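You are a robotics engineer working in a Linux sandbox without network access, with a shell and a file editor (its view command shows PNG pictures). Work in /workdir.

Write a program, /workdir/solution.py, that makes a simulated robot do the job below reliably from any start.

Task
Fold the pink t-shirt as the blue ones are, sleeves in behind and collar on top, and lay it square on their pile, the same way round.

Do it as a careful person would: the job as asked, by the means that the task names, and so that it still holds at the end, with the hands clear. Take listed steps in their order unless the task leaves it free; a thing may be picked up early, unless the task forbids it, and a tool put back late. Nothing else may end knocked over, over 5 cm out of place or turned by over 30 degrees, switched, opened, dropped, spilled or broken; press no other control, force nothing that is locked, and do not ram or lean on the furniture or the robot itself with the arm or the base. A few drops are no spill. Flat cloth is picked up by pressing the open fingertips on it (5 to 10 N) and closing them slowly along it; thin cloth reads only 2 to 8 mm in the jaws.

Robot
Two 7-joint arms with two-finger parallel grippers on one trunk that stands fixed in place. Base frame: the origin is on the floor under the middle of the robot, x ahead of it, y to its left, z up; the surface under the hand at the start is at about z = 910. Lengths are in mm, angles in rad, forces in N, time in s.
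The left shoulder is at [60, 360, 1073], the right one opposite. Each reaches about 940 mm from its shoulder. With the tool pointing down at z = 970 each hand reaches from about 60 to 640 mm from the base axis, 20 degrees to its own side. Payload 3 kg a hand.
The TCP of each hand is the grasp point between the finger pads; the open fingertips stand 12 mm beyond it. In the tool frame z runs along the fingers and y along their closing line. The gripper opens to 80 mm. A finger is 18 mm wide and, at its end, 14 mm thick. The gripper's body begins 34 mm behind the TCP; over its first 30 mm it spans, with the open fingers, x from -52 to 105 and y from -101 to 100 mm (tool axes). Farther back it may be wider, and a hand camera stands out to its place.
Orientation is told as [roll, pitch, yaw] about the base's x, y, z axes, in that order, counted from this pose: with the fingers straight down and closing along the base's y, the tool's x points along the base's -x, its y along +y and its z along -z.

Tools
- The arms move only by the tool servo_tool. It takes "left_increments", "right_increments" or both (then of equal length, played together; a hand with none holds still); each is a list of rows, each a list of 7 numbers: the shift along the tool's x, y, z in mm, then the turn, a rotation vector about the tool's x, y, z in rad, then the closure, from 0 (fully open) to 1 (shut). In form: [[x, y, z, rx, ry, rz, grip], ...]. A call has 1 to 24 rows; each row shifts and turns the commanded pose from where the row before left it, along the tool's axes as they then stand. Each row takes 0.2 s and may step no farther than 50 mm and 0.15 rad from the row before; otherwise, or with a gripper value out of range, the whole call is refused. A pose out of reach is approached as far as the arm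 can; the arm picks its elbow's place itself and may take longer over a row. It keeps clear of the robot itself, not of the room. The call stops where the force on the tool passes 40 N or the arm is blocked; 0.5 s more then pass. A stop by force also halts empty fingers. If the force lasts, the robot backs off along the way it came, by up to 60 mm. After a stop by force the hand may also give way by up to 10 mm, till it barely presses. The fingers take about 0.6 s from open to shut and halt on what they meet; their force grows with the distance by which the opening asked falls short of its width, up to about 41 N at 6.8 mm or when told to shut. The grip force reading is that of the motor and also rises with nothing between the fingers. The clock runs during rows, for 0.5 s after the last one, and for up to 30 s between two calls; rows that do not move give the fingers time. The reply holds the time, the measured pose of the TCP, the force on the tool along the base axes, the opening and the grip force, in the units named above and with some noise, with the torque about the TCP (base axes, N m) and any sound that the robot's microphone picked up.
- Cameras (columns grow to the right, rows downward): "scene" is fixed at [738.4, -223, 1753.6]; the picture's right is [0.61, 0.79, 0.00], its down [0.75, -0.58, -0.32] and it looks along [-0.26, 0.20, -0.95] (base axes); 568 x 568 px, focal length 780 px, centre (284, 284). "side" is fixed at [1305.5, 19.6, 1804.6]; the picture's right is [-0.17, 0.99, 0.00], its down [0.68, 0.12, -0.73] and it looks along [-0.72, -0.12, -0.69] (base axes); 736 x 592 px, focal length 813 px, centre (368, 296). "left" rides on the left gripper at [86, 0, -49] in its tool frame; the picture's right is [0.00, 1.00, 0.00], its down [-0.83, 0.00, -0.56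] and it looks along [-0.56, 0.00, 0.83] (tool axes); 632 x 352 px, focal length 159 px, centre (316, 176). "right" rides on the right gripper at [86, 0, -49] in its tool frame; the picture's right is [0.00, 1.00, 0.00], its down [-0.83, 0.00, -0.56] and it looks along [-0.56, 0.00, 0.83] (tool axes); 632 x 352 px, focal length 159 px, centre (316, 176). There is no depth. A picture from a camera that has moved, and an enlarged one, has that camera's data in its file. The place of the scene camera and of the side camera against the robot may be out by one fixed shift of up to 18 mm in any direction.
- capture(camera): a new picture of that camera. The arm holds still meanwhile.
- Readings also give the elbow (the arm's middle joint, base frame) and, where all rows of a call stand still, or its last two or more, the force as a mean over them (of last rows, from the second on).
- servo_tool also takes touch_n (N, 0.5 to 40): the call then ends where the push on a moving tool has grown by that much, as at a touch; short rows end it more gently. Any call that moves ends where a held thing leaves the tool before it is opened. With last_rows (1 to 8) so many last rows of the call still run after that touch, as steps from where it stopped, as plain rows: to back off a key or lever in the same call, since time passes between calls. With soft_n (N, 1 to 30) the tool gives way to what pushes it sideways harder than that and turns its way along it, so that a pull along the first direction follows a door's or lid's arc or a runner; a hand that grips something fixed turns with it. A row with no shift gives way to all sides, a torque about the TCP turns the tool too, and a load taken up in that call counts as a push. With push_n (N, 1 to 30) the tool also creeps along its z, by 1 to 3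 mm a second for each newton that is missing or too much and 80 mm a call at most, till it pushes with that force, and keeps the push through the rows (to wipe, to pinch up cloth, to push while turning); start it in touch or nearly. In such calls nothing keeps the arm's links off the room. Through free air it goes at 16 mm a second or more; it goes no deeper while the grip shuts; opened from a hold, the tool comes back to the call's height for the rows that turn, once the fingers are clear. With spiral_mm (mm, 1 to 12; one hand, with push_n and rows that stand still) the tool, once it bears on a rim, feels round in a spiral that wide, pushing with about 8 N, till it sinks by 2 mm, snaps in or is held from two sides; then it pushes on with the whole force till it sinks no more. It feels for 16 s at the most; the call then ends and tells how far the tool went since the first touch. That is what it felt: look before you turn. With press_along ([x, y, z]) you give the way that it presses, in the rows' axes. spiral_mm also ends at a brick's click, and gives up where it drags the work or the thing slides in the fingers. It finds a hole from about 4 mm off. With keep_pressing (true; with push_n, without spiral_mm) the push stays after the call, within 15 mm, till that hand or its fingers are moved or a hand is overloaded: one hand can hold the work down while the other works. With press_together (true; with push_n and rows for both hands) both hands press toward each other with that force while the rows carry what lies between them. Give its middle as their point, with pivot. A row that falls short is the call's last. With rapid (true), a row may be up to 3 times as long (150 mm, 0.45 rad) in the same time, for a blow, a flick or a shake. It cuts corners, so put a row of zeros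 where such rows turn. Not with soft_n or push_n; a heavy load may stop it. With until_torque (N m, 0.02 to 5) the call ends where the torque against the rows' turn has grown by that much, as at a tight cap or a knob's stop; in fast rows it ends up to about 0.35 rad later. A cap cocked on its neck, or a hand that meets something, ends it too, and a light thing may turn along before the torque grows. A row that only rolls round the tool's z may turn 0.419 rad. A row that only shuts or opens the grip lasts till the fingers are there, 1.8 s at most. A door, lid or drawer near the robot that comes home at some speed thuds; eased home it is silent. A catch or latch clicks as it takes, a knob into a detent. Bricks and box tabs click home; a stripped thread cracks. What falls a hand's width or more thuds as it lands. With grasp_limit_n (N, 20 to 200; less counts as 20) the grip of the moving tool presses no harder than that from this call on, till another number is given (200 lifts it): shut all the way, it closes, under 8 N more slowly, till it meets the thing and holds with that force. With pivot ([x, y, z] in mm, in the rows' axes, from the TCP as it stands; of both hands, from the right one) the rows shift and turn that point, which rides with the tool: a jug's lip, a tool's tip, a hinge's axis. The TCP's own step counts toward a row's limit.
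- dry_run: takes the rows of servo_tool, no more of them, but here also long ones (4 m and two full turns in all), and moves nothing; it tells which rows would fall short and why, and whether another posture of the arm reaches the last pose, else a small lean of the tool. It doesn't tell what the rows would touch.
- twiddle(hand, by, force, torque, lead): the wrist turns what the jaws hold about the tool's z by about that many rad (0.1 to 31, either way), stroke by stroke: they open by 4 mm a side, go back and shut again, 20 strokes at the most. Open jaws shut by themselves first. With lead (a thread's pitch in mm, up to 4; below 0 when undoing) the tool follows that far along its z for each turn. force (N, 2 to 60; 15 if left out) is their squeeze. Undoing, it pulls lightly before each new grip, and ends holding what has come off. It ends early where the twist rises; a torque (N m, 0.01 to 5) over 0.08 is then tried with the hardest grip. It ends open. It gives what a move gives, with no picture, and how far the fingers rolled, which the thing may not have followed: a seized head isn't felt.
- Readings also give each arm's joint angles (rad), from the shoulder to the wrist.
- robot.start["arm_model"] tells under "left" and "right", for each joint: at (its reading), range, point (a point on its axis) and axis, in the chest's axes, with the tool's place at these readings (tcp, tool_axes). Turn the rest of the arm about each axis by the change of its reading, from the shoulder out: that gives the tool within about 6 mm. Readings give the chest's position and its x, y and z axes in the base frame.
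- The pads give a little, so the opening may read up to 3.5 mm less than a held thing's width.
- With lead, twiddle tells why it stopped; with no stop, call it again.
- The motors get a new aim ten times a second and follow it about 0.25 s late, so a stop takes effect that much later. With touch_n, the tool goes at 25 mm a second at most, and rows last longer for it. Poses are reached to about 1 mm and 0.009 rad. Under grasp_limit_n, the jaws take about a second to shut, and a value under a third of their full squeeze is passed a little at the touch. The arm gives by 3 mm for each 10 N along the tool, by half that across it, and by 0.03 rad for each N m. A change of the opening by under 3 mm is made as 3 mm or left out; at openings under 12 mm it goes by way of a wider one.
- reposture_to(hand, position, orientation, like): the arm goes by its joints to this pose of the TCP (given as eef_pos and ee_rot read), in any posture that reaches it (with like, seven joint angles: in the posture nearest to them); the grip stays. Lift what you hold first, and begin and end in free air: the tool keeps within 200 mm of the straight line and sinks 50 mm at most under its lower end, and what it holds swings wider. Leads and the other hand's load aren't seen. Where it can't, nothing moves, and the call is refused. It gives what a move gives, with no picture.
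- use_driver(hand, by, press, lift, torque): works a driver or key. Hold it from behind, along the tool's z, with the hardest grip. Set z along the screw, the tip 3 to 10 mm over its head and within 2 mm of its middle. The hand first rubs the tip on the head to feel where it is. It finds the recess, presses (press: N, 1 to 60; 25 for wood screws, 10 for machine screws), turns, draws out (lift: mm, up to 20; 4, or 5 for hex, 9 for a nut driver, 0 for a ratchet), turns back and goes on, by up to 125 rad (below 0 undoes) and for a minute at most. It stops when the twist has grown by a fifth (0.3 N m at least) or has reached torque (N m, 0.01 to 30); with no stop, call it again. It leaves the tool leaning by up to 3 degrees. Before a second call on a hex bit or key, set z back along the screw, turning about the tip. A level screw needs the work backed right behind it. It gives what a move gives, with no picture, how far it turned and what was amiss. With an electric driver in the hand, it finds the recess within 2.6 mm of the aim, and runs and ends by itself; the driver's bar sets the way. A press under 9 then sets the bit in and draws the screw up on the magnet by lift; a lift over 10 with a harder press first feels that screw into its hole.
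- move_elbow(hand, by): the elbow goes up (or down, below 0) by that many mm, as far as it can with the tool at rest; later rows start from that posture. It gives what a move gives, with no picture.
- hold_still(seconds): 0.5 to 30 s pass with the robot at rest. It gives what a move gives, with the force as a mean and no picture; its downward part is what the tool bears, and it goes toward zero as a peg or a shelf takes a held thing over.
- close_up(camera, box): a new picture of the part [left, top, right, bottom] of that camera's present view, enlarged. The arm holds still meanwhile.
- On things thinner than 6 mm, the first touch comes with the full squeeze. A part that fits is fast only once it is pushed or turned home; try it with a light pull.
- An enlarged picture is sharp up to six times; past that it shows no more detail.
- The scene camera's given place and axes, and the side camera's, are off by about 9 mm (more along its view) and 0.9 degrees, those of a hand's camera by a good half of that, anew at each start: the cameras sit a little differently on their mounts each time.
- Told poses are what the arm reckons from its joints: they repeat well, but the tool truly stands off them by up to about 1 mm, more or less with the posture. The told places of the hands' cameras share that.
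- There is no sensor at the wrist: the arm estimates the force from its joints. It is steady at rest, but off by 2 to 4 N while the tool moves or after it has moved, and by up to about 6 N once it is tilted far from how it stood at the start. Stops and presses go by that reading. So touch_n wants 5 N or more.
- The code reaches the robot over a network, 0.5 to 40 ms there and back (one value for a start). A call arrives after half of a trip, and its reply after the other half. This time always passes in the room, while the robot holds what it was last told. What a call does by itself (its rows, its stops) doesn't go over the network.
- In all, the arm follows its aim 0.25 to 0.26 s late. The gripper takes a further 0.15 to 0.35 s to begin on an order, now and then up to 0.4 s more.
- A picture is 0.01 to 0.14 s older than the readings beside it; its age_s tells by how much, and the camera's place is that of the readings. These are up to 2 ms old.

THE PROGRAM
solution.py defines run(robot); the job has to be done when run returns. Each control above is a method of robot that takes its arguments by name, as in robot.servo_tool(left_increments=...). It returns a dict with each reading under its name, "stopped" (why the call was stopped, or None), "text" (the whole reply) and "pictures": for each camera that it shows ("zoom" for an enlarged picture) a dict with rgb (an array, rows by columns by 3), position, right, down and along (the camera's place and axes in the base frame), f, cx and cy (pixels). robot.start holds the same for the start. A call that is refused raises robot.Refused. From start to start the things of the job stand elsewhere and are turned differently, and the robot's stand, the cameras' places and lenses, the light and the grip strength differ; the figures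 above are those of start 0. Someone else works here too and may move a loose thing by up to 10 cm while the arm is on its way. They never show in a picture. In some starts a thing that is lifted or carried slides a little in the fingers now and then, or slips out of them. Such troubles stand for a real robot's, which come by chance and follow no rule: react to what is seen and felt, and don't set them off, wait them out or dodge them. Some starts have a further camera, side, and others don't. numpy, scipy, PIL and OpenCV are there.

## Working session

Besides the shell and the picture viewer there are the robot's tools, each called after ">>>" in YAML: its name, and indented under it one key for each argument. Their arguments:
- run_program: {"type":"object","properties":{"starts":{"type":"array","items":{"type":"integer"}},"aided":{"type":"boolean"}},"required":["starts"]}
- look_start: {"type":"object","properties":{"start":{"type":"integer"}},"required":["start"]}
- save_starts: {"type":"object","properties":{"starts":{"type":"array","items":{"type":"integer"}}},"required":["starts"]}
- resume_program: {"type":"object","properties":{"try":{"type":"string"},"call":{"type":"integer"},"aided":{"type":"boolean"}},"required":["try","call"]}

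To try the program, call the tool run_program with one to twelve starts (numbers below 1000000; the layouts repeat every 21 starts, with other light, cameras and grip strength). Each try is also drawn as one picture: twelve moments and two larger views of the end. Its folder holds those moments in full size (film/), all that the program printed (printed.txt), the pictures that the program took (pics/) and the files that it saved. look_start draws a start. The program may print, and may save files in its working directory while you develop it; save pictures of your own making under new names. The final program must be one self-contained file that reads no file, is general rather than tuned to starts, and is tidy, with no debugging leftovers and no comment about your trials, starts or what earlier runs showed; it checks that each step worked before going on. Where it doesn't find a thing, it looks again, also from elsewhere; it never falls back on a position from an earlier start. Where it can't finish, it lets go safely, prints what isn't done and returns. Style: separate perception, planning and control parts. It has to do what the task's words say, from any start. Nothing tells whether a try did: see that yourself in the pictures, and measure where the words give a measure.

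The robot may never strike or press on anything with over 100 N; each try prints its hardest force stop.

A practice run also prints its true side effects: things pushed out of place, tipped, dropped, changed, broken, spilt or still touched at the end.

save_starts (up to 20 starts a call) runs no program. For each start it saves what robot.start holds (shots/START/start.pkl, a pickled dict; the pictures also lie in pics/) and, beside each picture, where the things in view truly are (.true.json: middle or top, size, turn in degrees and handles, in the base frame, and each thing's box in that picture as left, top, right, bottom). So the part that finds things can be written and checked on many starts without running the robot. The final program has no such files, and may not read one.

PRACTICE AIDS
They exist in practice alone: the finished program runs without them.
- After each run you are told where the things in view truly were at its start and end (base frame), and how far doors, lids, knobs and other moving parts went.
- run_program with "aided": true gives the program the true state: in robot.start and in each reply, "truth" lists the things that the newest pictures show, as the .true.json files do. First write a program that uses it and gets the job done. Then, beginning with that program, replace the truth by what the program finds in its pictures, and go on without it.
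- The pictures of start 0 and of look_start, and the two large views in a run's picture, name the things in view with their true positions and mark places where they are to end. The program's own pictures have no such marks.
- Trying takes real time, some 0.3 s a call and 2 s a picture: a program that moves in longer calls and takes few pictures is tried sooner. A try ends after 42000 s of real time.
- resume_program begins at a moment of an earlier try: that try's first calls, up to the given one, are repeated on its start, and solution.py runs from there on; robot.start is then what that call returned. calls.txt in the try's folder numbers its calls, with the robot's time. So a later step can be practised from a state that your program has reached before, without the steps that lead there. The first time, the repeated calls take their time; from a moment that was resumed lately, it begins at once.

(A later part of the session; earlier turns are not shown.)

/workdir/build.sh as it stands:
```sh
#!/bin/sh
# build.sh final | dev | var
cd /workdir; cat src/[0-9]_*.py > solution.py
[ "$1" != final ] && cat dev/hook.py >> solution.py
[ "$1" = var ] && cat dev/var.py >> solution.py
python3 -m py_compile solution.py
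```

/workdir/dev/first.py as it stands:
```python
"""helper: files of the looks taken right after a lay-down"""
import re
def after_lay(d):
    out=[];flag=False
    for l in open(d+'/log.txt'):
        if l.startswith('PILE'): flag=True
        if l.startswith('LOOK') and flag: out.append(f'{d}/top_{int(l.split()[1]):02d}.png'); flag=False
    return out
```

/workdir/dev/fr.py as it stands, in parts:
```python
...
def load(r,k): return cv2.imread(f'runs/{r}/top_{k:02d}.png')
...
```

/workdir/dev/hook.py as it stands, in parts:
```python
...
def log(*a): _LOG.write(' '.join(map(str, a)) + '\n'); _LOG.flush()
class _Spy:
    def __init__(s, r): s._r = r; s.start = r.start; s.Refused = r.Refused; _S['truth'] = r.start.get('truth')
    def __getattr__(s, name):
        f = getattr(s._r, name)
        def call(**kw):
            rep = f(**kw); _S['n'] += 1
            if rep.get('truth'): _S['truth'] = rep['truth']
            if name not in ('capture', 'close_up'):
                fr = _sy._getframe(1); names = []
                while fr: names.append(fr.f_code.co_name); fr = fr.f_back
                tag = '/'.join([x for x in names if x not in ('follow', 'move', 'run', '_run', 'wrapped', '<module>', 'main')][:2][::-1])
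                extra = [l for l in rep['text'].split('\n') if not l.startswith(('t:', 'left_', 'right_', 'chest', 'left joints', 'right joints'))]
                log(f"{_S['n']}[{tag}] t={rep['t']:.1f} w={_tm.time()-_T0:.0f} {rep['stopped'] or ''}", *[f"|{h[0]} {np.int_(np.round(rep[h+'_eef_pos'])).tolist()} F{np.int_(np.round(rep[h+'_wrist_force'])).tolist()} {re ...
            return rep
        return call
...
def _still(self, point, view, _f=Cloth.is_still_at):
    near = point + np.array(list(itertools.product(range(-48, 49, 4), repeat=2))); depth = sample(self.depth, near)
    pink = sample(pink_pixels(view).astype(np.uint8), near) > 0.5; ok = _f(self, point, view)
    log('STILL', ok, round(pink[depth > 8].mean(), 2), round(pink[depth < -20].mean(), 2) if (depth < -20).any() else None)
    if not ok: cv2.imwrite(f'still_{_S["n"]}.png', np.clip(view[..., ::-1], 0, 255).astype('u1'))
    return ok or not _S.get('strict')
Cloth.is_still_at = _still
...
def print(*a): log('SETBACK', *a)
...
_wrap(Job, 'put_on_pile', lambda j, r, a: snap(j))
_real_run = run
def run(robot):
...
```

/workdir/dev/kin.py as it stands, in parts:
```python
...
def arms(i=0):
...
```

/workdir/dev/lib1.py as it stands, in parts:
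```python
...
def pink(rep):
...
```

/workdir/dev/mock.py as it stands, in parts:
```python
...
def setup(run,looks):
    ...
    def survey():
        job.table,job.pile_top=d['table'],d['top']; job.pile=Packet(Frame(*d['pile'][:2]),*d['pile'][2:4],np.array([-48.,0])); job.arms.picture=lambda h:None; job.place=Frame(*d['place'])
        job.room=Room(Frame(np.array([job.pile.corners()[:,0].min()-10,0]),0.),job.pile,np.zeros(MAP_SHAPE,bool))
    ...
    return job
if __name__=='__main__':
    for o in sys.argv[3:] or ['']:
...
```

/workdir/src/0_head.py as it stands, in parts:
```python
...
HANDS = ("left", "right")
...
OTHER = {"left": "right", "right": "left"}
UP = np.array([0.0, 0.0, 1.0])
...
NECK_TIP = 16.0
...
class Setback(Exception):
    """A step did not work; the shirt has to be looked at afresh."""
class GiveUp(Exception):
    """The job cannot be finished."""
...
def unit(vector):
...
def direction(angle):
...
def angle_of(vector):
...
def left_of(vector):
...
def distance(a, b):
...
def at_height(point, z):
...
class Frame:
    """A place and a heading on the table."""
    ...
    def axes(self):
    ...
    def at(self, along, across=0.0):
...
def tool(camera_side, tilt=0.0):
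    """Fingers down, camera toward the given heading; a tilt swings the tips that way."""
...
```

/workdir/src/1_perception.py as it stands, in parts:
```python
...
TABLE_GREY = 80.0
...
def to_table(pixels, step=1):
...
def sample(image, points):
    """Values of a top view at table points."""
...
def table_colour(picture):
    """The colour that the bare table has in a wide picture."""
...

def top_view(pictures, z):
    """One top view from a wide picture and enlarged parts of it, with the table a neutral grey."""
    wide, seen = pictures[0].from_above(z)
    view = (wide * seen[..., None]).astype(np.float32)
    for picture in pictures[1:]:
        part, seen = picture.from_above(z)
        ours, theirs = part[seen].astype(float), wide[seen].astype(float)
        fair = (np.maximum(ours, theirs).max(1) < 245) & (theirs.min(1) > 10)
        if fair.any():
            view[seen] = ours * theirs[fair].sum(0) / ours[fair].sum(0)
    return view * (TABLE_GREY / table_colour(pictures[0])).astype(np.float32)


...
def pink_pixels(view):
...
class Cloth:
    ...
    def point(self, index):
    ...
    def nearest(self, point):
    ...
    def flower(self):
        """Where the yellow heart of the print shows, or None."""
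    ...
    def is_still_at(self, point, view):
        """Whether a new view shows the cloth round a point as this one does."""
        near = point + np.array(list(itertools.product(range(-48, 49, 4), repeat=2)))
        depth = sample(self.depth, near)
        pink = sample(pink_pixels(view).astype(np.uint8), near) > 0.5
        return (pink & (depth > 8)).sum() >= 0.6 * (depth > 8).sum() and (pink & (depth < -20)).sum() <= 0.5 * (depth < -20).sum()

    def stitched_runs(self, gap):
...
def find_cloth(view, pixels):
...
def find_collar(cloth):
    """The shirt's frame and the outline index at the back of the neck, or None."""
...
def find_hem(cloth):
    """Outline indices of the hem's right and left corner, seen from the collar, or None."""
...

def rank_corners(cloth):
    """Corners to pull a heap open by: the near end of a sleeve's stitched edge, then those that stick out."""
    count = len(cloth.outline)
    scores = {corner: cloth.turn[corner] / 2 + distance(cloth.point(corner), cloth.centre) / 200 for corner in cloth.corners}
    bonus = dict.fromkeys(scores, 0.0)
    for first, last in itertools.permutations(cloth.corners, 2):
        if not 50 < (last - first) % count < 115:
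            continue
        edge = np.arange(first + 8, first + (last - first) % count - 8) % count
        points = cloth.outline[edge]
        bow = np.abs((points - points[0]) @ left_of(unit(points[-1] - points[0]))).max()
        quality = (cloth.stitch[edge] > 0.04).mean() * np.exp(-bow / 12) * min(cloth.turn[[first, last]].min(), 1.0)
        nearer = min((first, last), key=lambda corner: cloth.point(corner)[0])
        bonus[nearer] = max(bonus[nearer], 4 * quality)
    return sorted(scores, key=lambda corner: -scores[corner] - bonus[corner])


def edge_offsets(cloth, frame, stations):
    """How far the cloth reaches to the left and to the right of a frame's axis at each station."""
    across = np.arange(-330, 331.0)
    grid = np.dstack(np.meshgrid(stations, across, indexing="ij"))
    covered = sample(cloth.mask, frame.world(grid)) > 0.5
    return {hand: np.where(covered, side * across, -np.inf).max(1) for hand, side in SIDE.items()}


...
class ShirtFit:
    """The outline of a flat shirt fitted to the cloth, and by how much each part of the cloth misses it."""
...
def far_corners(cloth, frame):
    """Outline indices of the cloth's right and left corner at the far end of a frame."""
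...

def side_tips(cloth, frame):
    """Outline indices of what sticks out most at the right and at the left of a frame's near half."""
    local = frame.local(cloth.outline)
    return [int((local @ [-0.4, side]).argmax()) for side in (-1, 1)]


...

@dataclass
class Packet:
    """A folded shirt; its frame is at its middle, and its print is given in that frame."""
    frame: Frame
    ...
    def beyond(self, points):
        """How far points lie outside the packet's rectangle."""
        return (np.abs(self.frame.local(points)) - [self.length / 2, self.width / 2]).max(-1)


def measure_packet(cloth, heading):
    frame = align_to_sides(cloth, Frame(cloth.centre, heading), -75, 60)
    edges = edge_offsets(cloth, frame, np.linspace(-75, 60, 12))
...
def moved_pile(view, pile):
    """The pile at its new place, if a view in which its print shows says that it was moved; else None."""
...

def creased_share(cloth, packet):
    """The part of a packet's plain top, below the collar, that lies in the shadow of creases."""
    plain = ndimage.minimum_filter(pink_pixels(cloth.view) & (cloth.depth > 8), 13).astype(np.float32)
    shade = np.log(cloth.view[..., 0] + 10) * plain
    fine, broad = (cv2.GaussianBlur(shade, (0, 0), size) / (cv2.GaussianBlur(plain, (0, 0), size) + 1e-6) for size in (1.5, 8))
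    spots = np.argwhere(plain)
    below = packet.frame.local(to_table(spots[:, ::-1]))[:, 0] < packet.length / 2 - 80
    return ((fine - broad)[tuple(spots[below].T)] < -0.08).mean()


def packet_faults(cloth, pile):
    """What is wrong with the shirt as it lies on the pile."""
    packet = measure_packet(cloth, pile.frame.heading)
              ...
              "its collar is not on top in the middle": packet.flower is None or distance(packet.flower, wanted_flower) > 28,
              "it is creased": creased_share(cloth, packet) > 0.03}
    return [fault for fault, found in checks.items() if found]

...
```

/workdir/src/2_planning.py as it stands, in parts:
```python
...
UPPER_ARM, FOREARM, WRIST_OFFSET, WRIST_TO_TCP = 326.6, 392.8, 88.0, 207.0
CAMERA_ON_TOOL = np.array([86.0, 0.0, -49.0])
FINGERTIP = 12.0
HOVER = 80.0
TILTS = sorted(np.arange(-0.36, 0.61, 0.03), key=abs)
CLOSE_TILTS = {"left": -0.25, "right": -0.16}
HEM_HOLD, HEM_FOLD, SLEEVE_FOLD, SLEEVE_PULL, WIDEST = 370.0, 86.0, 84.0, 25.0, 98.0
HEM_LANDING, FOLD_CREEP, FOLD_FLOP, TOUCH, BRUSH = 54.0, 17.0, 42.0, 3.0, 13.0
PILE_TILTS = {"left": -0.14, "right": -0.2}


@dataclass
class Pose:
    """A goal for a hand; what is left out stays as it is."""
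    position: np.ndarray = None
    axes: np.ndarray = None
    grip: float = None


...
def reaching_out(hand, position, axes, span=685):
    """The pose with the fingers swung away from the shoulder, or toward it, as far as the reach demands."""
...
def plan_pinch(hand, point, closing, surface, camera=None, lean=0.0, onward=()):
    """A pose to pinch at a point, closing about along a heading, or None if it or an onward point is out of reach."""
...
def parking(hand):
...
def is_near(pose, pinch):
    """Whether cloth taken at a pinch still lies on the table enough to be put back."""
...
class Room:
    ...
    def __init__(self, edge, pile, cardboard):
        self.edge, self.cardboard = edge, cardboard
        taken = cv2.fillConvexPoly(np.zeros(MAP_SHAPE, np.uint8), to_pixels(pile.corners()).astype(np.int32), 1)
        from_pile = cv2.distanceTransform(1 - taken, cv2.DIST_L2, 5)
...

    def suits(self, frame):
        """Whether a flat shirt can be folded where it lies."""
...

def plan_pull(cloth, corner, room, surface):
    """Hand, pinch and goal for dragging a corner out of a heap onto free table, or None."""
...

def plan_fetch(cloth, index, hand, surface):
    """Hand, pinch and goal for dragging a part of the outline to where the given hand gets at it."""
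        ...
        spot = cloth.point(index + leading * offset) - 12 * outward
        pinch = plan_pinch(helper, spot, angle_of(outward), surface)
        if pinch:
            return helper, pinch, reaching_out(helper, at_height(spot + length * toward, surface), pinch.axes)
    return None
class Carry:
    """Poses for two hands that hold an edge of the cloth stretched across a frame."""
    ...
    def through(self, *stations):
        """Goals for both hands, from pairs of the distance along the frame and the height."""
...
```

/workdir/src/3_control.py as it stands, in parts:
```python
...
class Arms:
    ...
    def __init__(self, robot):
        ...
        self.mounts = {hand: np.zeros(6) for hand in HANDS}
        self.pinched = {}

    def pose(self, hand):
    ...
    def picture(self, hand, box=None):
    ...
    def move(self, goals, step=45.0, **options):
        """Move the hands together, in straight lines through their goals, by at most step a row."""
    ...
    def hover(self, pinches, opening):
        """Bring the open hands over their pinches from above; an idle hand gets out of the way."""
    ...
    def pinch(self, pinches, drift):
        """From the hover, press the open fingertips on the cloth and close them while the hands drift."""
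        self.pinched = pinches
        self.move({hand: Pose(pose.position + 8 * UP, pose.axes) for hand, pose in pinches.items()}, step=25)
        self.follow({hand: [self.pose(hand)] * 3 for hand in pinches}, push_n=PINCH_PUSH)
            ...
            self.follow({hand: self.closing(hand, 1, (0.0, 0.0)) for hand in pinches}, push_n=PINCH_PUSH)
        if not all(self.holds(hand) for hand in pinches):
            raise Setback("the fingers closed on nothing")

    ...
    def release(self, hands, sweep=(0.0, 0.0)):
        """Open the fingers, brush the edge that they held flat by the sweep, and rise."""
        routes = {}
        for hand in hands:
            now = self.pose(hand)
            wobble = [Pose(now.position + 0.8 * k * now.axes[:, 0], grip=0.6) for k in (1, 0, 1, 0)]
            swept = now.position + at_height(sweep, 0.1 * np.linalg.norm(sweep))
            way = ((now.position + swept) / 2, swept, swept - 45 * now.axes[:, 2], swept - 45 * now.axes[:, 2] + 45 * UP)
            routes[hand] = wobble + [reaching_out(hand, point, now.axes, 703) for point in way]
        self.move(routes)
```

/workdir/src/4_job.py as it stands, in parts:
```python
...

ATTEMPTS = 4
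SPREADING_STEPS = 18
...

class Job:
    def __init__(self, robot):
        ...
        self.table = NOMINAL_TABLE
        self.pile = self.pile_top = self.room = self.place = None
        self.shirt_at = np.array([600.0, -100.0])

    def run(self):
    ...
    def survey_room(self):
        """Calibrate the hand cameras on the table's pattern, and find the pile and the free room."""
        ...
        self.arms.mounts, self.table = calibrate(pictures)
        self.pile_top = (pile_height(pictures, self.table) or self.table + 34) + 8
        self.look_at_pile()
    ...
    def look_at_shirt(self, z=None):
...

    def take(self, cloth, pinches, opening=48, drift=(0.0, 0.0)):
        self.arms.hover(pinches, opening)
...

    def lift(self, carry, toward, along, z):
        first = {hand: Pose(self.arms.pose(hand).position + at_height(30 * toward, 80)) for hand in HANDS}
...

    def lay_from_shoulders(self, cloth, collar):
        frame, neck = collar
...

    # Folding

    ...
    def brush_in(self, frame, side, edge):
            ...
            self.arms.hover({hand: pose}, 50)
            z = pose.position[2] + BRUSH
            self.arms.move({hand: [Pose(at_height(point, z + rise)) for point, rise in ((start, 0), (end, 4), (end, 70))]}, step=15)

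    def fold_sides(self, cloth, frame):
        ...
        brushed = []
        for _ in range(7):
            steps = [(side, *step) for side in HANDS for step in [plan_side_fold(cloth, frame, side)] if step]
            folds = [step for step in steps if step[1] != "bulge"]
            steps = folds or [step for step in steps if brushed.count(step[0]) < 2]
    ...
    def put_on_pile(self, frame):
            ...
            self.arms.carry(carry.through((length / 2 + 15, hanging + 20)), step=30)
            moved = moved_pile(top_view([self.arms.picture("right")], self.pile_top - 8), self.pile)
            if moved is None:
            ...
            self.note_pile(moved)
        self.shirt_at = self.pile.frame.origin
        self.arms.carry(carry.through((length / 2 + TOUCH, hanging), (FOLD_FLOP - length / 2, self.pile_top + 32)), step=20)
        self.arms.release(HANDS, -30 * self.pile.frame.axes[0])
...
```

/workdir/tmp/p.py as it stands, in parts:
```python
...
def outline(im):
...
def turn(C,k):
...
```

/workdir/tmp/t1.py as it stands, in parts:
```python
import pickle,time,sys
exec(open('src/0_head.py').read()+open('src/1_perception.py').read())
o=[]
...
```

View /workdir/tmp/a.png

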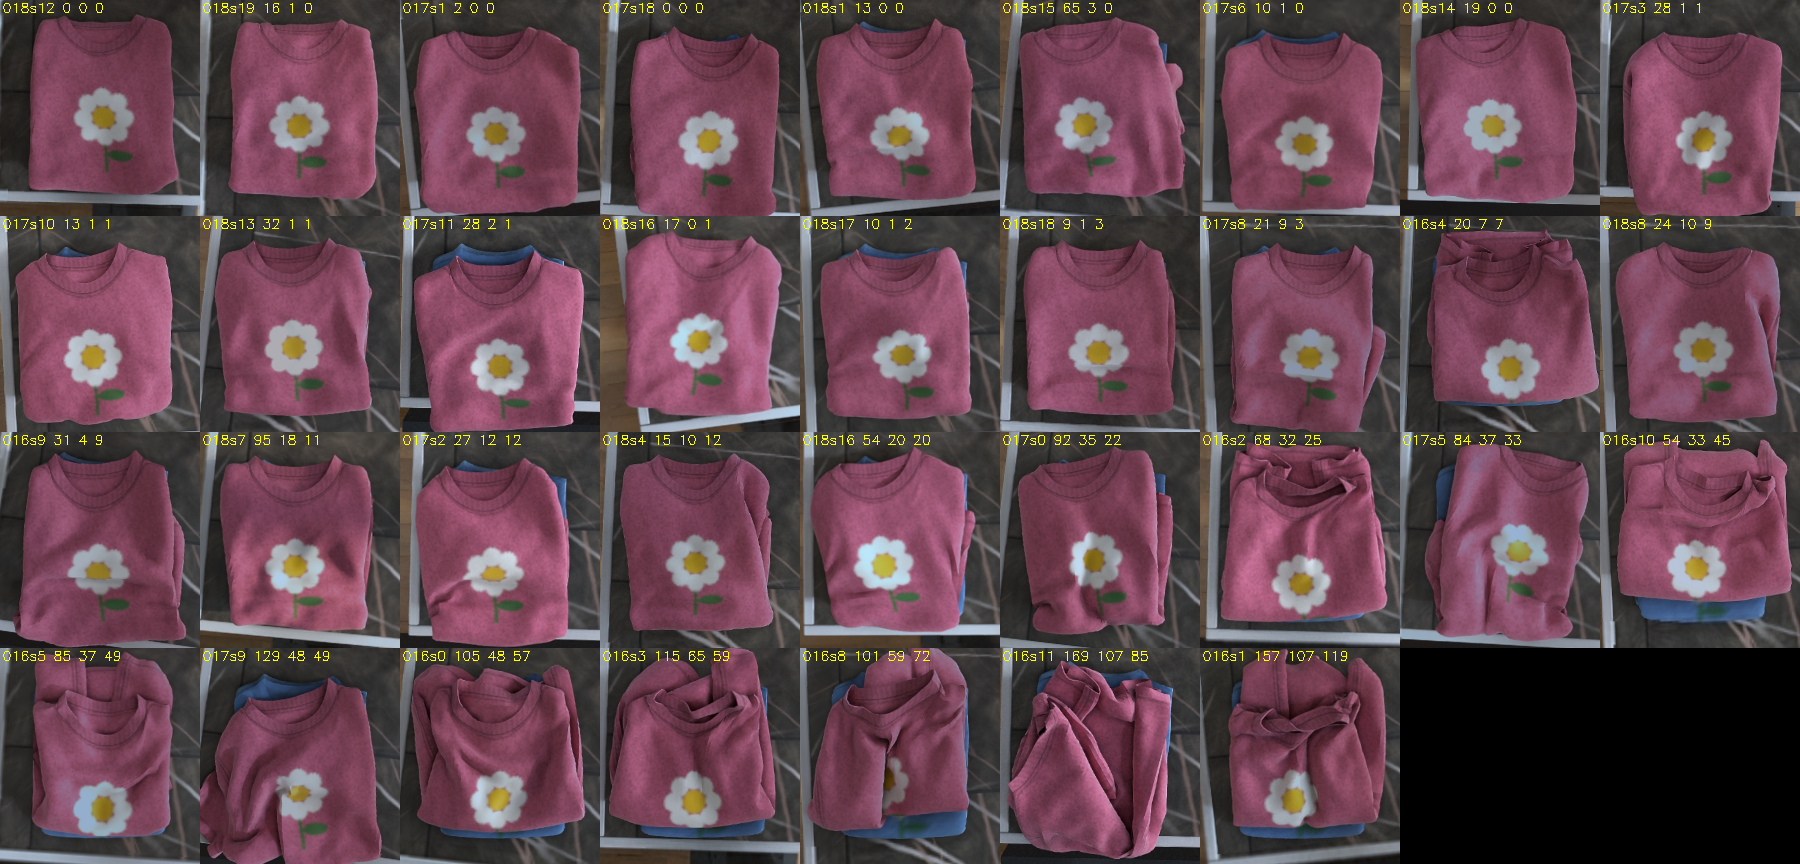

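```bash
cd /workdir && rm -rf src_018 && cp -r src src_018 && python3 - <<'E'
import re
def sub(path, old, new):
    s=open(path).read(); assert s.count(old)==1,(path,old[:60],s.count(old)); open(path,'w').write(s.replace(old,new))
P='src/1_perception.py'
sub(P,'''def top_view(pictures, z):
    """One top view from a wide picture and enlarged parts of it, with the table a neutral grey."""''','''def top_view(pictures, z, colour=None):
    """One top view from a wide picture and enlarged parts of it, with the table's colour made a neutral grey."""''')
sub(P,"    return view * (TABLE_GREY / table_colour(pictures[0])).astype(np.float32)","    colour = table_colour(pictures[0]) if colour is None else colour\n    return view * (TABLE_GREY / colour).astype(np.float32)")
sub(P,'''        return (pink & (depth > 8)).sum() >= 0.6 * (depth > 8).sum() and (pink & (depth < -20)).sum() <= 0.5 * (depth < -20).sum()
''','''        inside, outside = pink[depth > 8], pink[depth < -20]
        return inside.sum() >= 0.5 * len(inside) and outside.sum() <= 0.5 * len(outside)
''')
old=open(P).read(); a=old.index('def rank_corners'); b=old.index('def edge_offsets')
new='''def has_open_shoulders(cloth, collar):
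    frame, neck = collar
    return np.abs(frame.local(cloth.point(np.array([neck - 160, neck + 160])))[:, 1]).min() > 120


def find_cuffs(cloth):
    """The nearer corner of each short stitched edge, with how much that edge looks like a sleeve's end (0 to 1)."""
    count, cuffs = len(cloth.outline), {}
    for first, last in itertools.permutations(cloth.corners, 2):
        if not 50 < (last - first) % count < 115:
            continue
        edge = np.arange(first + 8, first + (last - first) % count - 8) % count
        points = cloth.outline[edge]
        bow = np.abs((points - points[0]) @ left_of(unit(points[-1] - points[0]))).max()
        quality = (cloth.stitch[edge] > 0.04).mean() * np.exp(-bow / 12) * min(cloth.turn[[first, last]].min(), 1.0)
        nearer = min((first, last), key=lambda corner: cloth.point(corner)[0])
        cuffs[nearer] = max(cuffs.get(nearer, 0.0), quality)
    return cuffs


def rank_corners(cloth):
    """Corners to open the shirt by: those of sleeves first, then those that stick out."""
    cuffs = find_cuffs(cloth)
    return sorted(cloth.corners, reverse=True, key=lambda corner: (
        4 * cuffs.get(corner, 0.0) + cloth.turn[corner] / 2 + distance(cloth.point(corner), cloth.centre) / 200))


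'''
open(P,'w').write(old[:a]+new+old[b:])
sub(P,'''def side_tips(cloth, frame):
    """Outline indices of what sticks out most at the right and at the left of a frame's near half."""
    local = frame.local(cloth.outline)
    return [int((local @ [-0.4, side]).argmax()) for side in (-1, 1)]
''','''def near_corners(cloth, frame):
    """The same at the near end, left corner first."""
    return far_corners(cloth, Frame(frame.origin, frame.heading + np.pi))
''')
old=open(P).read(); a=old.index('def creased_share'); b=old.index('def packet_faults')
new='''def creased_share(cloth, packet):
    """The part of a packet's plain top, below the collar, that lies in narrow dark valleys."""
    plain = ndimage.minimum_filter(pink_pixels(cloth.view) & (cloth.depth > 8), 13)
    shade = cv2.GaussianBlur(np.log(cloth.view[..., 0] + 10), (0, 0), 1.5)
    spots = to_table(np.argwhere(plain)[:, ::-1])
    spots = spots[packet.frame.local(spots)[:, 0] < packet.length / 2 - 80]
    banks = [np.minimum(sample(shade, spots + 6 * direction(angle)), sample(shade, spots - 6 * direction(angle)))
             for angle in np.arange(4) * np.pi / 4]
    return np.mean(np.max(banks, 0) - sample(shade, spots) > 0.08)


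'''
open(P,'w').write(old[:a]+new+old[b:])
sub(P,'creased_share(cloth, packet) > 0.03','creased_share(cloth, packet) > 0.02')
E
cat > dev/t3.py <<'E'
import sys,pickle,glob,json,re
from first import after_lay
exec(''.join(open(f'src/{n}.py').read() for n in('0_head','1_perception')))
fs=[f for d in sorted(glob.glob('runs/018_start*')) for f in after_lay(d)]+[sorted(glob.glob(d+'/top_*.png'))[-1] for r in('016','017') for d in sorted(glob.glob(f'runs/{r}_start*'))]
o=[]
for f in fs:
    p=pickle.load(open(f[:-4]+'.pkl','rb')); F=Frame(*p['pile'][:2]); im=cv2.imread(f)
    c=find_cloth(im[...,::-1].astype('f4'),pink_pixels)
    if c is None or distance(c.centre,F.origin)>60: continue
    o.append((round(1000*creased_share(c,measure_packet(c,F.heading))),f[6:8]+'s'+f.split("start")[1].split("/")[0]))
print(*[f'{b}:{a}' for a,b in sorted(o)])
for d in ('7','13','15','16'):
    print(d,*[f"{f[-6:-4]}:{max(find_cuffs(c).values(),default=0):.2f}/{c.area/1000:.0f}" for f in sorted(glob.glob(f'runs/018_start{d}/top_*.png')) for c in [find_cloth(cv2.imread(f)[...,::-1].astype('f4'),pink_pixels)]])
print(*[f"{max(find_cuffs(c).values(),default=0):.2f}/{c.area/1000:.0f}" for f in sorted(glob.glob(f'runs/01[78]_start*/top_01.png')) for c in [find_cloth(cv2.imread(f)[...,::-1].astype('f4'),pink_pixels)]])
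out=[]
for d in sorted(glob.glob('runs/01[78]_start*')):
    p=pickle.load(open(d+'/top_01.pkl','rb')); P=Packet(Frame(*p['pile'][:2]),*p['pile'][2:4]); m=[]
    for l in open(d+'/log.txt'):
        if l.startswith('PILE'): break
        if re.match(r'\d+\[.*pinch',l): m+=[P.beyond(np.array(eval(q)[:2],float)) for q in re.findall(r'\|[lr] (\[[^]]*\])',l) if eval(q)[2]<945]
    out.append(int(min(m)))
print(sorted(out))
E
python3 dev/t3.py
```

```text
17s1:0 17s18:0 17s6:0 18s12:0 18s19:0 17s3:1 18s1:1 18s13:1 17s10:2 18s14:2 17s11:3 18s16:3 18s17:4 18s18:4 18s15:5 16s4:8 17s8:8 16s9:11 18s4:11 18s8:11 17s2:13 18s7:18 16s2:26 18s16:26 17s0:35 17s5:40 16s10:48 16s5:52 17s9:54 16s0:61 16s3:65 16s8:77 16s11:94 16s1:122
7 01:0.40/24 02:0.51/56 03:0.47/58 04:0.61/118 05:0.26/142 06:0.24/114 07:0.36/74 08:0.65/37 09:0.24/40 10:0.00/51 11:0.00/51 12:0.00/51 13:0.00/51 14:0.20/39 15:0.31/40 16:0.18/57 17:0.64/48 18:0.58/49 19:0.22/48 20:0.50/50 21:0.44/51 22:0.40/53 23:0.41/53 24:0.46/47 25:0.07/50 26:0.24/50 27:0.20/51
13 01:0.75/30 02:0.72/60 03:0.25/60 04:0.60/117 05:0.89/135 06:0.34/139 07:0.40/116 08:0.40/79 09:0.74/40 10:0.38/42 11:0.23/53 12:0.40/53 13:0.29/50 14:0.31/52 15:0.00/56 16:0.22/52 17:0.08/40 18:0.14/42 19:0.13/42 20:0.22/41
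15 01:0.78/29 02:0.37/58 03:0.44/58 04:0.33/113 05:0.75/138 06:0.74/115 07:0.43/76 08:0.39/73 09:0.39/68 10:0.38/38 11:0.20/44 12:0.13/55 13:0.08/55 14:0.05/55 15:0.56/42 16:0.51/46 17:0.36/49 18:0.21/50 19:0.40/46 20:0.32/46 21:0.26/52 22:0.23/54 23:0.31/39 24:0.32/45 25:0.29/57 26:0.13/61 27:0.43/41 28:0.50/42 29:0.35/48
16 01:0.79/30 02:0.37/57 03:0.81/110 04:0.80/145 05:0.86/120 06:0.62/71 07:0.66/71 08:0.50/37 09:0.00/41 10:0.00/52 11:0.24/52 12:0.06/52 13:0.05/53 14:0.02/45 15:0.07/46 16:0.18/47 17:0.25/47 18:0.21/47 19:0.17/48 20:0.26/33 21:0.44/34 22:0.23/36 23:0.40/37 24:0.90/57 25:0.47/62 26:0.53/92 27:0.52/138 28:0.59/116 29:0.41/77 30:0.42/76 31:0.25/39 32:0.41/43
0.79/30 0.80/30 0.80/30 0.80/30 0.78/30 0.71/30 0.69/30 0.78/30 0.78/28 0.76/30 0.70/29 0.86/28 0.79/30 0.77/30 0.75/30 0.81/29 0.78/29 0.79/30 0.78/30 0.77/30 0.79/30 0.79/30 0.40/24 0.71/29
[55, 56, 57, 60, 63, 63, 64, 65, 67, 67, 68, 70, 71, 74, 77, 81, 83, 86, 86, 91, 95, 103, 115, 173]
```

```bash
cd /workdir && python3 - <<'E'
def sub(path, old, new):
    s=open(path).read(); assert s.count(old)==1,(path,old[:60],s.count(old)); open(path,'w').write(s.replace(old,new))
def between(path,a,b,new):
    s=open(path).read(); i=s.index(a); j=s.index(b,i); open(path,'w').write(s[:i]+new+s[j:])
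sub('src/1_perception.py','packet) > 0.02}','packet) > 0.025}')
P='src/2_planning.py'
between(P,'CAMERA_ON_TOOL =','\n\n@dataclass','''CAMERA_ON_TOOL = np.array([86.0, 0.0, -49.0])
FINGERTIP = 12.0
HOVER = 80.0
TILTS = sorted(np.arange(-0.36, 0.61, 0.03), key=abs)
CLOSE_TILTS = {"left": -0.25, "right": -0.16}  # keep the wrists apart when the hands work side by side
PILE_TILTS = {"left": -0.14, "right": -0.2}

HEAP_AREA, OPEN_AREA = 36000.0, 95000.0
HEM_HOLD = 370.0  # where along the shirt a side is taken near the hem
HEM_FOLD, SLEEVE_FOLD = 86.0, 84.0  # the side folds' distance from the middle
SLEEVE_PULL = 20.0  # a sleeve is drawn this far toward the collar, which straightens the side
WIDEST = 98.0  # what lies farther from the middle is a bulge
BRUSH_HEIGHT = 13.0
HEM_LANDING = 54.0  # the fingers bring the hem this near to the collar's tips
FOLD_CREEP = 17.0  # pinching the fold makes the collar's half longer by this
FOLD_FLOP = 42.0  # the pinched fold falls this far from the fingers
''')
sub(P,'''        self.edge, self.cardboard = edge, cardboard
''','''        self.edge, self.pile, self.cardboard = edge, pile, cardboard
''')
sub(P,'''    def suits(self, frame):''','''    def is_free(self, spot):
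        """Whether the fingers can press on the table at a spot."""
        return self.pile.beyond(spot) > 40 and self.edge.local(spot)[0] > 5 and spot[1] < self.left_limit

    def suits(self, frame):''')
sub(P,'''def plan_pull(cloth''','''def plan_spreading(cloth, done, room, place):
    """The next step toward a flat shirt after the steps done: its name, and where on the outline to take the cloth.

    Laying the shirt from one end smooths the other end; hanging it from a side opens the folds along that side.
    """
    fit, hem, collar, corners = ShirtFit(cloth), find_hem(cloth), find_collar(cloth), rank_corners(cloth)
    last, is_open = done[-1] if done else None, cloth.area > OPEN_AREA
    was_laid = last in ("shoulders", "hem")
    if room.pile.is_under(cloth):
        return "hang", corners
    if was_laid and is_open and cloth.flower() is not None:
        left_sleeve = int((place.local(cloth.outline) @ [-0.4, 1]).argmax())
        return "hang", [left_sleeve] + corners
    if not was_laid or cloth.area > 0.9 * OPEN_AREA:
        from_collar = collar and has_open_shoulders(cloth, collar)
        hem_first = last == "shoulders" or not from_collar or (fit.body_is_flat and done[-2:] != ["hem"] * 2)
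        if is_open and hem_first and (hem or was_laid) and done[-3:] != ["hem"] * 3:
            return "hem", hem or far_corners(cloth, place)
        if from_collar:
            return "shoulders", (collar[1] - 135, collar[1] + 135)
        if hem and last != "hem":
            return "hem", hem
    if cloth.area < HEAP_AREA and done[-2:] != ["pull"] * 2:
        return "pull", corners
    ends = near_corners(cloth, place)
    shows_cuff = SLEEVE_FIRST and last != "hang" and max(find_cuffs(cloth).values(), default=0.0) > 0.68
    is_wide = np.ptp(place.local(cloth.outline[list(ends)])[:, 1]) > 210
    if is_wide and not shows_cuff and done[-3:] != ["side"] * 3:
        return "side", ends
    return "hang", corners


def plan_draw(hand, place, surface):
    """Poses that lay a shirt, hanging from one hand, across the work place toward that hand's side."""
    first, last = {"left": (-110, 190), "right": (170, -260)}[hand]
    return [reaching_out(hand, at_height(place.at(170, across), surface + rise), tool(place.heading))
            for across, rise in ((first, 500), (last, 25))]


def plan_pull(cloth''')
sub('src/1_perception.py','''        return (np.abs(self.frame.local(points)) - [self.length / 2, self.width / 2]).max(-1)
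''','''        return (np.abs(self.frame.local(points)) - [self.length / 2, self.width / 2]).max(-1)

    def is_under(self, cloth):
        return min(self.beyond(cloth.centre), self.beyond(cloth.outline).min()) < -15
''')
C='src/3_control.py'
sub(C,'''        self.pinched = pinches
''','''        self.pinched = {}
''')
sub(C,'''        if not all(self.holds(hand) for hand in pinches):
            raise Setback("the fingers closed on nothing")''','''        self.pinched = {hand: self.pose(hand) for hand in pinches}
        if not all(self.holds(hand) for hand in pinches):
            raise Setback("the fingers closed on nothing")''')
J='src/4_job.py'
between(J,'ATTEMPTS = 4','class Job','''ATTEMPTS = 3
SPREADING_STEPS = 24
SLEEVE_FIRST, SIDE_FLING = False, True


''')
sub(J,'''        self.pile = self.pile_top = self.room = self.place = None
        self.shirt_at = np.array([600.0, -100.0])
''','''        self.table_colours = self.pile = self.pile_top = self.room = self.place = None
        self.shirt_at = np.array([600.0, -100.0])
        self.collar_tip = None  # known while the shirt is folded; it is the one place with no other layers under it
''')
sub(J,'''        self.pile_top = (pile_height''','''        self.table_colours = {picture.hand: table_colour(picture) for picture in pictures[-2:]}
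        self.pile_top = (pile_height''')
between(J,'    def take(self','    def lift(self','''    def glance(self, hand, z):
        return top_view([self.arms.picture(hand)], z, self.table_colours[hand])

    def take(self, cloth, pinches, opening=48, drift=(0.0, 0.0)):
        self.arms.hover(pinches, opening)
        for hand, pinch in pinches.items():
            if not cloth.is_still_at(pinch.position[:2], self.glance(hand, pinch.position[2] - FINGERTIP + 5)):
                raise Setback("the pink t-shirt is not where it was seen")
        self.arms.pinch(pinches, drift)

    def let_go(self):
        """Put down whatever is still held, back where it was taken or drawn out over the work place, and open the hands."""
        pinched = self.arms.pinched
        holding = [hand for hand in pinched if self.arms.holds(hand)]
        try:
            if len(holding) == 1 and not is_near(self.arms.pose(holding[0]), pinched[holding[0]]):
                self.draw_out(holding[0])
            elif holding:
                for rise in (70, 8):
                    self.arms.move({hand: Pose(pose.position + rise * UP, pose.axes) for hand, pose in pinched.items()}, step=30)
        except Setback as reason:
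            print(f"Letting go where the hands are: {reason}.")
        self.arms.release([hand for hand in HANDS if self.arms.holds(hand) or self.arms.pose(hand).position[2] < self.table + 70])

    # Spreading

    def drag(self, cloth, hand, pinch, goal):
        self.take(cloth, {hand: pinch}, 52)
        start, way = pinch.position[:2], unit((goal.position - pinch.position)[:2])
        self.arms.carry({hand: [Pose(at_height(start + 20 * way, self.table + 40)),
                                Pose(at_height(goal.position, self.table + 40), goal.axes),
                                Pose(at_height(goal.position, self.table + 20))]})
        self.arms.release([hand])
        self.shirt_at = self.shirt_at + (goal.position - pinch.position)[:2] / 2

    def pull_open(self, cloth, corners):
        for corner in corners:
            pull = plan_pull(cloth, corner, self.room, self.table)
            if pull:
                self.drag(cloth, *pull)
                return "pull"
        return self.hang(cloth, corners)

    def hang(self, cloth, corners):
        """Hang the shirt by the first of these corners that can be pinched, so that folds fall open, and lay it out."""
        for corner in [*corners, *range(0, len(cloth.outline), 40)]:
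            outward = cloth.outward(corner, 20)
            spot = cloth.point(corner) - 12 * outward
            on_pile = self.pile.beyond(spot) < 12
            for hand in ("right", "left") if on_pile or self.room.is_free(spot) else ():
                pinch = plan_pinch(hand, spot, angle_of(outward), self.pile_top if on_pile else self.table)
                if pinch:
                    self.take(cloth, {hand: pinch}, 46)
                    self.draw_out(hand)
                    self.arms.release([hand])
                    return "hang"
        raise GiveUp("the pink t-shirt is out of reach")

    def draw_out(self, hand):
        now, route = self.arms.pose(hand), plan_draw(hand, self.place, self.table)
        self.shirt_at, self.collar_tip = self.place.at(170), None
        self.arms.move({hand: reaching_out(hand, now.position + 30 * UP, now.axes), OTHER[hand]: parking(OTHER[hand])})
        self.arms.carry({hand: [reaching_out(hand, at_height(now.position, route[0].position[2]), route[0].axes), *route]})

    def take_edge(self, cloth, holds, closings, insets):
        """Pinch the outline at two indices, one with each hand. If one cannot be had, move the shirt and return None."""
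        order = sorted((0, 1), key=lambda k: -cloth.point(holds[k])[1])
        line = angle_of(cloth.point(holds[order[0]]) - cloth.point(holds[order[1]]))
        pinches = {}
        for hand, k in zip(HANDS, order):
            spot = cloth.point(holds[k]) + insets[k]
            outside = line if hand == "left" else line + np.pi
            pinches[hand] = plan_pinch(hand, spot, closings[k], self.table, camera=outside, lean=-0.08)
            if pinches[hand] is None or not self.room.is_free(spot):
                fetch = plan_fetch(cloth, holds[k], hand, self.room, self.table)
                if fetch:
                    self.drag(cloth, *fetch)
                else:
                    self.hang(cloth, rank_corners(cloth))
                return None
        self.take(cloth, pinches)
        return pinches

''')
between(J,'    def lay_from_shoulders','    # Folding','''    def lay_from_shoulders(self, cloth, holds):
        """Fling the shirt away from the robot and draw its shoulders back to the near end of the work place."""
        frame = find_collar(cloth)[0]
        inward = frame.axes[0]
        pinches = self.take_edge(cloth, holds, [frame.heading] * 2, [12 * inward] * 2)
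        if pinches is None:
            return "fetch"
        carry, z = Carry(pinches, self.place), self.table
        self.shirt_at = self.place.at(170)
        self.lift(carry, inward, 110, z + 490)
        self.arms.carry(carry.through((370, z + 490), (372, z + 450), (340, z + 340), (270, z + 220), (190, z + 120)), step=140)
        self.arms.carry(carry.through((75, z + 50), (15, z + 22)))
        self.arms.release(HANDS)
        return "shoulders"

    def lay_from_corners(self, cloth, holds, name, fling):
        """Hang the shirt from two corners and draw them, gently or with a fling, to the far end of the work place."""
        across = unit(cloth.point(holds[1]) - cloth.point(holds[0]))
        inward = left_of(across)
        insets = [14 * inward + 14 * across, 14 * inward - 14 * across]
        pinches = self.take_edge(cloth, holds, [angle_of(inset) for inset in insets], insets)
        if pinches is None:
            return "fetch"
        width = distance(*(pinch.position for pinch in pinches.values()))
        carry, z = Carry(pinches, self.place, width + 10), self.table
        self.shirt_at = self.place.at(200)
        self.lift(carry, inward, 270, z + 490)
        if fling:
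            self.arms.carry(carry.through((20, z + 490), (40, z + 360), (110, z + 240), (190, z + 140)), step=140)
        else:
            self.arms.carry(carry.through((-80, z + 480)))
            self.arms.carry(carry.through((-40, z + 430), (80, z + 300), (200, z + 180)), step=75)
        self.arms.carry(Carry(pinches, self.place, width).through((330, z + 60), (388, z + 22)))
        self.arms.release(HANDS)
        return name

    def spread(self):
        """Work on the shirt until it lies flat on its face. Gives it and its frame."""
        done = []
        for _ in range(SPREADING_STEPS):
            cloth = self.look_at_shirt()
            fit = ShirtFit(cloth)
            if fit.is_flat and cloth.flower() is None and self.room.suits(fit.frame):
                return cloth, fit.frame
            step, holds = plan_spreading(cloth, done, self.room, self.place)
            if self.collar_tip is not None and cloth.area < OPEN_AREA:
                step, holds = "hang", [cloth.nearest(self.collar_tip)]
            try:
                if step == "pull":
                    done.append(self.pull_open(cloth, holds))
                elif step == "hang":
                    done.append(self.hang(cloth, holds))
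                elif step == "shoulders":
                    done.append(self.lay_from_shoulders(cloth, holds))
                else:
                    done.append(self.lay_from_corners(cloth, holds, step, SIDE_FLING if step == "side" else done.count("hem") % 2))
            except Setback as reason:
                print(f"Looking again: {reason}.")
                self.let_go()
        raise GiveUp("the pink t-shirt could not be spread out")

''')
sub(J,"pose.position[2] + BRUSH\n","pose.position[2] + BRUSH_HEIGHT\n")
sub(J,'''        for _ in range(7):
            steps =''','''        for _ in range(7):
            self.collar_tip = frame.at(-NECK_TIP, -50)
            steps =''')
sub(J,'moved_pile(top_view([self.arms.picture("right")], self.pile_top - 8), self.pile)','moved_pile(self.glance("right", self.pile_top - 8), self.pile)')
sub(J,'''        self.shirt_at = self.pile.frame.origin
        self.arms.carry(carry.through((length / 2 + TOUCH, hanging),''','''        self.shirt_at, self.collar_tip = self.pile.frame.origin, self.pile.frame.at(length / 2 + 25, -50)
        self.arms.carry(carry.through((length / 2 + 3, hanging),''')
sub(P,'def plan_fetch(cloth, index, hand, surface):','def plan_fetch(cloth, index, hand, room, surface):')
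sub(P,'''        pinch = plan_pinch(helper, spot, angle_of(outward), surface)
        if pinch:
            return helper''','''        pinch = plan_pinch(helper, spot, angle_of(outward), surface)
        if pinch and room.is_free(spot) and room.is_free(spot + length * toward):
            return helper''')
sub(C,'''        routes = {}
        for hand in hands:
            now = self.pose(hand)
            wobble''','''        routes, self.pinched = {}, {}
        for hand in hands:
            now = self.pose(hand)
            wobble''')
sub(C,'''for point in way]
        self.move(routes)''','''for point in way]
        if routes:
            self.move(routes)''')
E
grep -n "plan_fetch" -A16 src/2_planning.py | head -20; grep -h -c "spread/drag\|take_edge/drag\|drag/carry" runs/01[78]_start*/log.txt | tr '\n' ' '; grep -h "drag/carry" runs/01[78]_start*/log.txt | awk '{print $1,$2}' | head -0; for d in runs/018_start*; do grep -m3 "drag/" $d/log.txt | grep carry | sed -E 's/.*w=[0-9]+//' | cut -c1-100; done | head -24
```

```text
258:def plan_fetch(cloth, index, hand, room, surface):
259-    """Hand, pinch and goal for dragging a part of the outline to where the given hand gets at it."""
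260-    wanted = cloth.point(index)
261-    toward = unit(np.array([380.0, 300.0 * SIDE[hand]]) - wanted)
262-    length = np.clip(1.15 * (distance(wanted, SHOULDERS[hand][:2]) - 750), 60, 260)
263-    leading = max((1, -1), key=lambda way: cloth.point(index + 50 * way) @ toward)
264-    for offset, helper in itertools.product(range(50, 500, 30), (OTHER[hand], hand)):
265-        outward = cloth.outward(index + leading * offset)
266-        spot = cloth.point(index + leading * offset) - 12 * outward
267-        pinch = plan_pinch(helper, spot, angle_of(outward), surface)
268-        if pinch and room.is_free(spot) and room.is_free(spot + length * toward):
269-            return helper, pinch, reaching_out(helper, at_height(spot + length * toward, surface), pinch.axes)
270-    return None
271-
272-
273-class Carry:
274-    """Poses for two hands that hold an edge of the cloth stretched across a frame."""
2 1 1 1 2 2 2 1 2 1 2 1 1 2 8 2 14 9 1 2 1 2 11 2   |l [430, 339, 1249] F[-1, 1, 1] 32.0 |r [464, -390, 929] F[0, 1, 0] 2.8 
  |l [430, 340, 1250] F[2, 0, 1] 32.0 |r [530, -368, 928] F[0, 2, 0] 3.2 
  |l [430, 340, 1250] F[2, 1, 0] 32.0 |r [668, -2, 926] F[0, 2, 2] 3.6 
  |l [429, 342, 1250] F[-1, 1, -1] 32.0 |r [530, -493, 927] F[0, 1, 0] 2.9 
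  |l [430, 340, 1250] F[-1, 1, 1] 32.0 |r [614, -59, 927] F[1, 0, 3] 3.6 
  |l [432, 341, 1248] F[-1, 0, -1] 32.0 |r [506, -381, 926] F[1, 0, 1] 2.9 
  |l [430, 340, 1250] F[1, -1, -1] 32.0 |r [656, -21, 927] F[0, -1, 2] 3.6 
  |l [431, 341, 1249] F[0, 0, 0] 31.5 |r [533, -404, 930] F[0, 0, 1] 2.3 
  |l [430, 340, 1250] F[-1, 1, -1] 31.5 |r [653, -16, 926] F[-1, -2, 1] 3.8 
  |l [430, 341, 1250] F[1, 0, 0] 32.0 |r [543, -309, 930] F[1, 3, 0] 2.3 
  |l [430, 340, 1250] F[1, 2, -1] 32.0 |r [506, 108, 931] F[-1, 0, 6] 4.4 ['stops so far: 2, the har
  |l [430, 342, 1249] F[0, 1, 0] 31.7 |r [545, -376, 929] F[0, -1, 1] 2.6 
  |l [430, 342, 1250] F[2, 0, -1] 32.0 |r [568, -393, 928] F[2, 0, 1] 2.4 
  |l [430, 340, 1249] F[1, 0, 0] 32.0 |r [671, 15, 927] F[2, -1, 2] 3.7 
  |l [430, 340, 1250] F[-2, -2, 2] 32.0 |r [486, -395, 931] F[0, 0, 0] 2.4 
  |l [430, 338, 1250] F[-2, 0, 1] 32.1 |r [478, -494, 929] F[0, 1, 0] 2.4 
  |l [430, 340, 1250] F[-2, -1, -1] 32.1 |r [598, -89, 927] F[1, 0, 0] 3.6 
  |l [431, 340, 1250] F[-1, 2, 1] 32.4 |r [556, -419, 926] F[0, -1, 2] 1.8 
  |l [430, 340, 1250] F[2, 0, 1] 32.4 |r [655, 1, 925] F[-2, -1, 7] 5.0 
  |l [430, 340, 1250] F[0, -1, 0] 31.9 |r [614, -463, 932] F[0, 1, 0] 2.5 
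  |l [430, 340, 1250] F[0, -1, -1] 31.9 |r [644, -11, 930] F[2, 0, 2] 4.0 
```

```bash
cd /workdir && python3 - <<'E'
def sub(path, old, new):
    s=open(path).read(); assert s.count(old)==1,(path,old[:60],s.count(old)); open(path,'w').write(s.replace(old,new))
H='dev/hook.py'
sub(H,'''            rep = f(**kw); _S['n'] += 1
''','''            rep = _slip(f, kw) if name == 'servo_tool' else f(**kw); _S['n'] += 1
''')
sub(H,'''class _Spy:''','''def _slip(f, kw):
    spec = _S.get('slip')
    fr = _sy._getframe(1); names = []
    while fr: names.append(fr.f_code.co_name); fr = fr.f_back
    if not spec or spec[0] not in names or 'carry' not in names or 'drag' in names: return f(**kw)
    _S['hits'] = _S.get('hits', 0) + 1
    if _S['hits'] != spec[1]: return f(**kw)
    hand = spec[2] if spec[2] + '_increments' in kw else OTHER[spec[2]]
    f(**{k: v[:max(1, int(len(v) * spec[3]))] if k.endswith('increments') else v for k, v in kw.items()})
    f(**{hand + '_increments': [[0] * 6 + [0.4]] * 5}); rep = dict(f(**{hand + '_increments': [[0] * 6 + [1.0]] * 4}))
    rep['stopped'] = 'INJECTED slip'; return rep
class _Spy:''')
sub(H,'''    fit = ShirtFit(cloth)
    t =''','''    fit = ShirtFit(cloth)
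    if _tm.time() - _T0 > _S.get('cap', 1e9): raise GiveUp('wall cap')
    t =''')
sub(H,"    return ok or not _S.get('strict')","    return ok")
sub(H,'''_real_run = run''','''def _check(self, _f=Job.check_result):
    try: _f(self); log('RESULT good')
    except Setback as e: log('RESULT', e); _S['redo'] = False; raise
    if _S.get('redo'): _S['redo'] = False; raise Setback('FORCED')
Job.check_result = _check
def _plan(*a, _f=plan_spreading):
    r = _f(*a); log('STEP', r[0]); return r
plan_spreading = _plan
_real_run = run''')
s=open('dev/var.py').read(); i=s.index('    fast =')
open('dev/var.py','w').write(s[:i]+'''    V = {0: dict(), 2: dict(SLEEVE_FIRST=True), 3: dict(SIDE_FLING=False), 5: dict(), 6: dict(SLEEVE_FIRST=True), 9: dict(SIDE_FLING=False, SLEEVE_FIRST=True),
         15: dict(), 16: dict(SIDE_FLING=False), 10: dict(), 11: dict(SLEEVE_FIRST=True), 7: dict(), 13: dict(SLEEVE_FIRST=True)}
    SLIP = {10: ('lay_from_shoulders', 2, 'right', 0.5), 11: ('lay_from_corners', 1, 'left', 0.8), 7: ('fold_in_half', 1, 'right', 0.4), 13: ('put_on_pile', 3, 'left', 0.4)}
    globals().update(V.get(k, {})); _S.update(slip=SLIP.get(k), redo=k not in SLIP, cap=6900)
    log('VARIANT', k, V.get(k), SLIP.get(k))
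''')
M='dev/mock.py'
sub(M,"job.table,job.pile_top=d['table'],d['top'];","job.table,job.pile_top=d['table'],d['top']; job.table_colours=dict(left=0,right=0);")
E
./build.sh var; python3 dev/mock.py 018_start7 1,2,3,4,5,6,7,8,9 "" | tail -3; cat > dev/t4.py <<'E'
"""plans for stored looks: step chosen, reach problems"""
import sys; sys.argv=sys.argv[:1]+sys.argv[1:]
exec(open('dev/mock.py').read().split("if __name__")[0])
import glob
for a in sys.argv[1:]:
    run,ks=a.split(':'); 
    for k in eval(ks):
        job=setup(run,[k]); job.survey_room(); c=job.look_at_shirt(); out=[]
        for done in([],['hang']):
            step,holds=plan_spreading(c,done,job.room,job.place); job.arms.robot.bad.clear()
            try:
                r={'pull':job.pull_open,'hang':job.hang,'shoulders':job.lay_from_shoulders}.get(step,lambda c,h:job.lay_from_corners(c,h,step,True))(c,holds)
            except (Setback,GiveUp) as e: r=repr(e)
            out.append((step,r,[(b[0],tuple(map(int,b[1])),b[2]) for b in sorted(job.arms.robot.bad)[:2]]))
            break
        print(run[-7:],k,*out)
E
python3 dev/t4.py "018_start7:[1,2,3,4,14,15,17,19,20,24]" "018_start15:[15,16,18,20,23,25]" "018_start16:[14,16,24,25,26]"
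```

```text
 rows 511 out of reach []
_start7 1 ('pull', 'pull', [])
_start7 2 ('shoulders', 'fetch', [])
_start7 3 ('shoulders', 'shoulders', [])
_start7 4 ('hem', 'hem', [])
_start7 14 ('side', 'side', [])
_start7 15 ('hem', 'fetch', [])
_start7 17 ('side', 'side', [])
_start7 19 ('hang', 'hang', [('right', (500, -150, 1200), 542), ('right', (550, -250, 1050), 496)])
_start7 20 ('side', 'side', [])
_start7 24 ('side', 'side', [])
start15 15 ('side', 'side', [])
start15 16 ('side', 'side', [])
start15 18 ('hang', 'hang', [('right', (500, -200, 1050), 461), ('right', (500, -200, 1100), 473)])
start15 20 ('side', 'side', [])
start15 23 ('side', 'side', [])
start15 25 ('hang', 'hang', [('right', (500, -200, 1050), 461), ('right', (500, -200, 1100), 473)])
start16 14 ('side', 'side', [])
start16 16 ('hang', 'hang', [('right', (550, -250, 1050), 485), ('right', (550, -250, 1050), 490)])
start16 24 ('side', 'side', [])
start16 25 ('hang', 'hang', [('right', (550, -250, 1050), 485), ('right', (550, -250, 1050), 490)])
start16 26 ('shoulders', 'shoulders', [])
```

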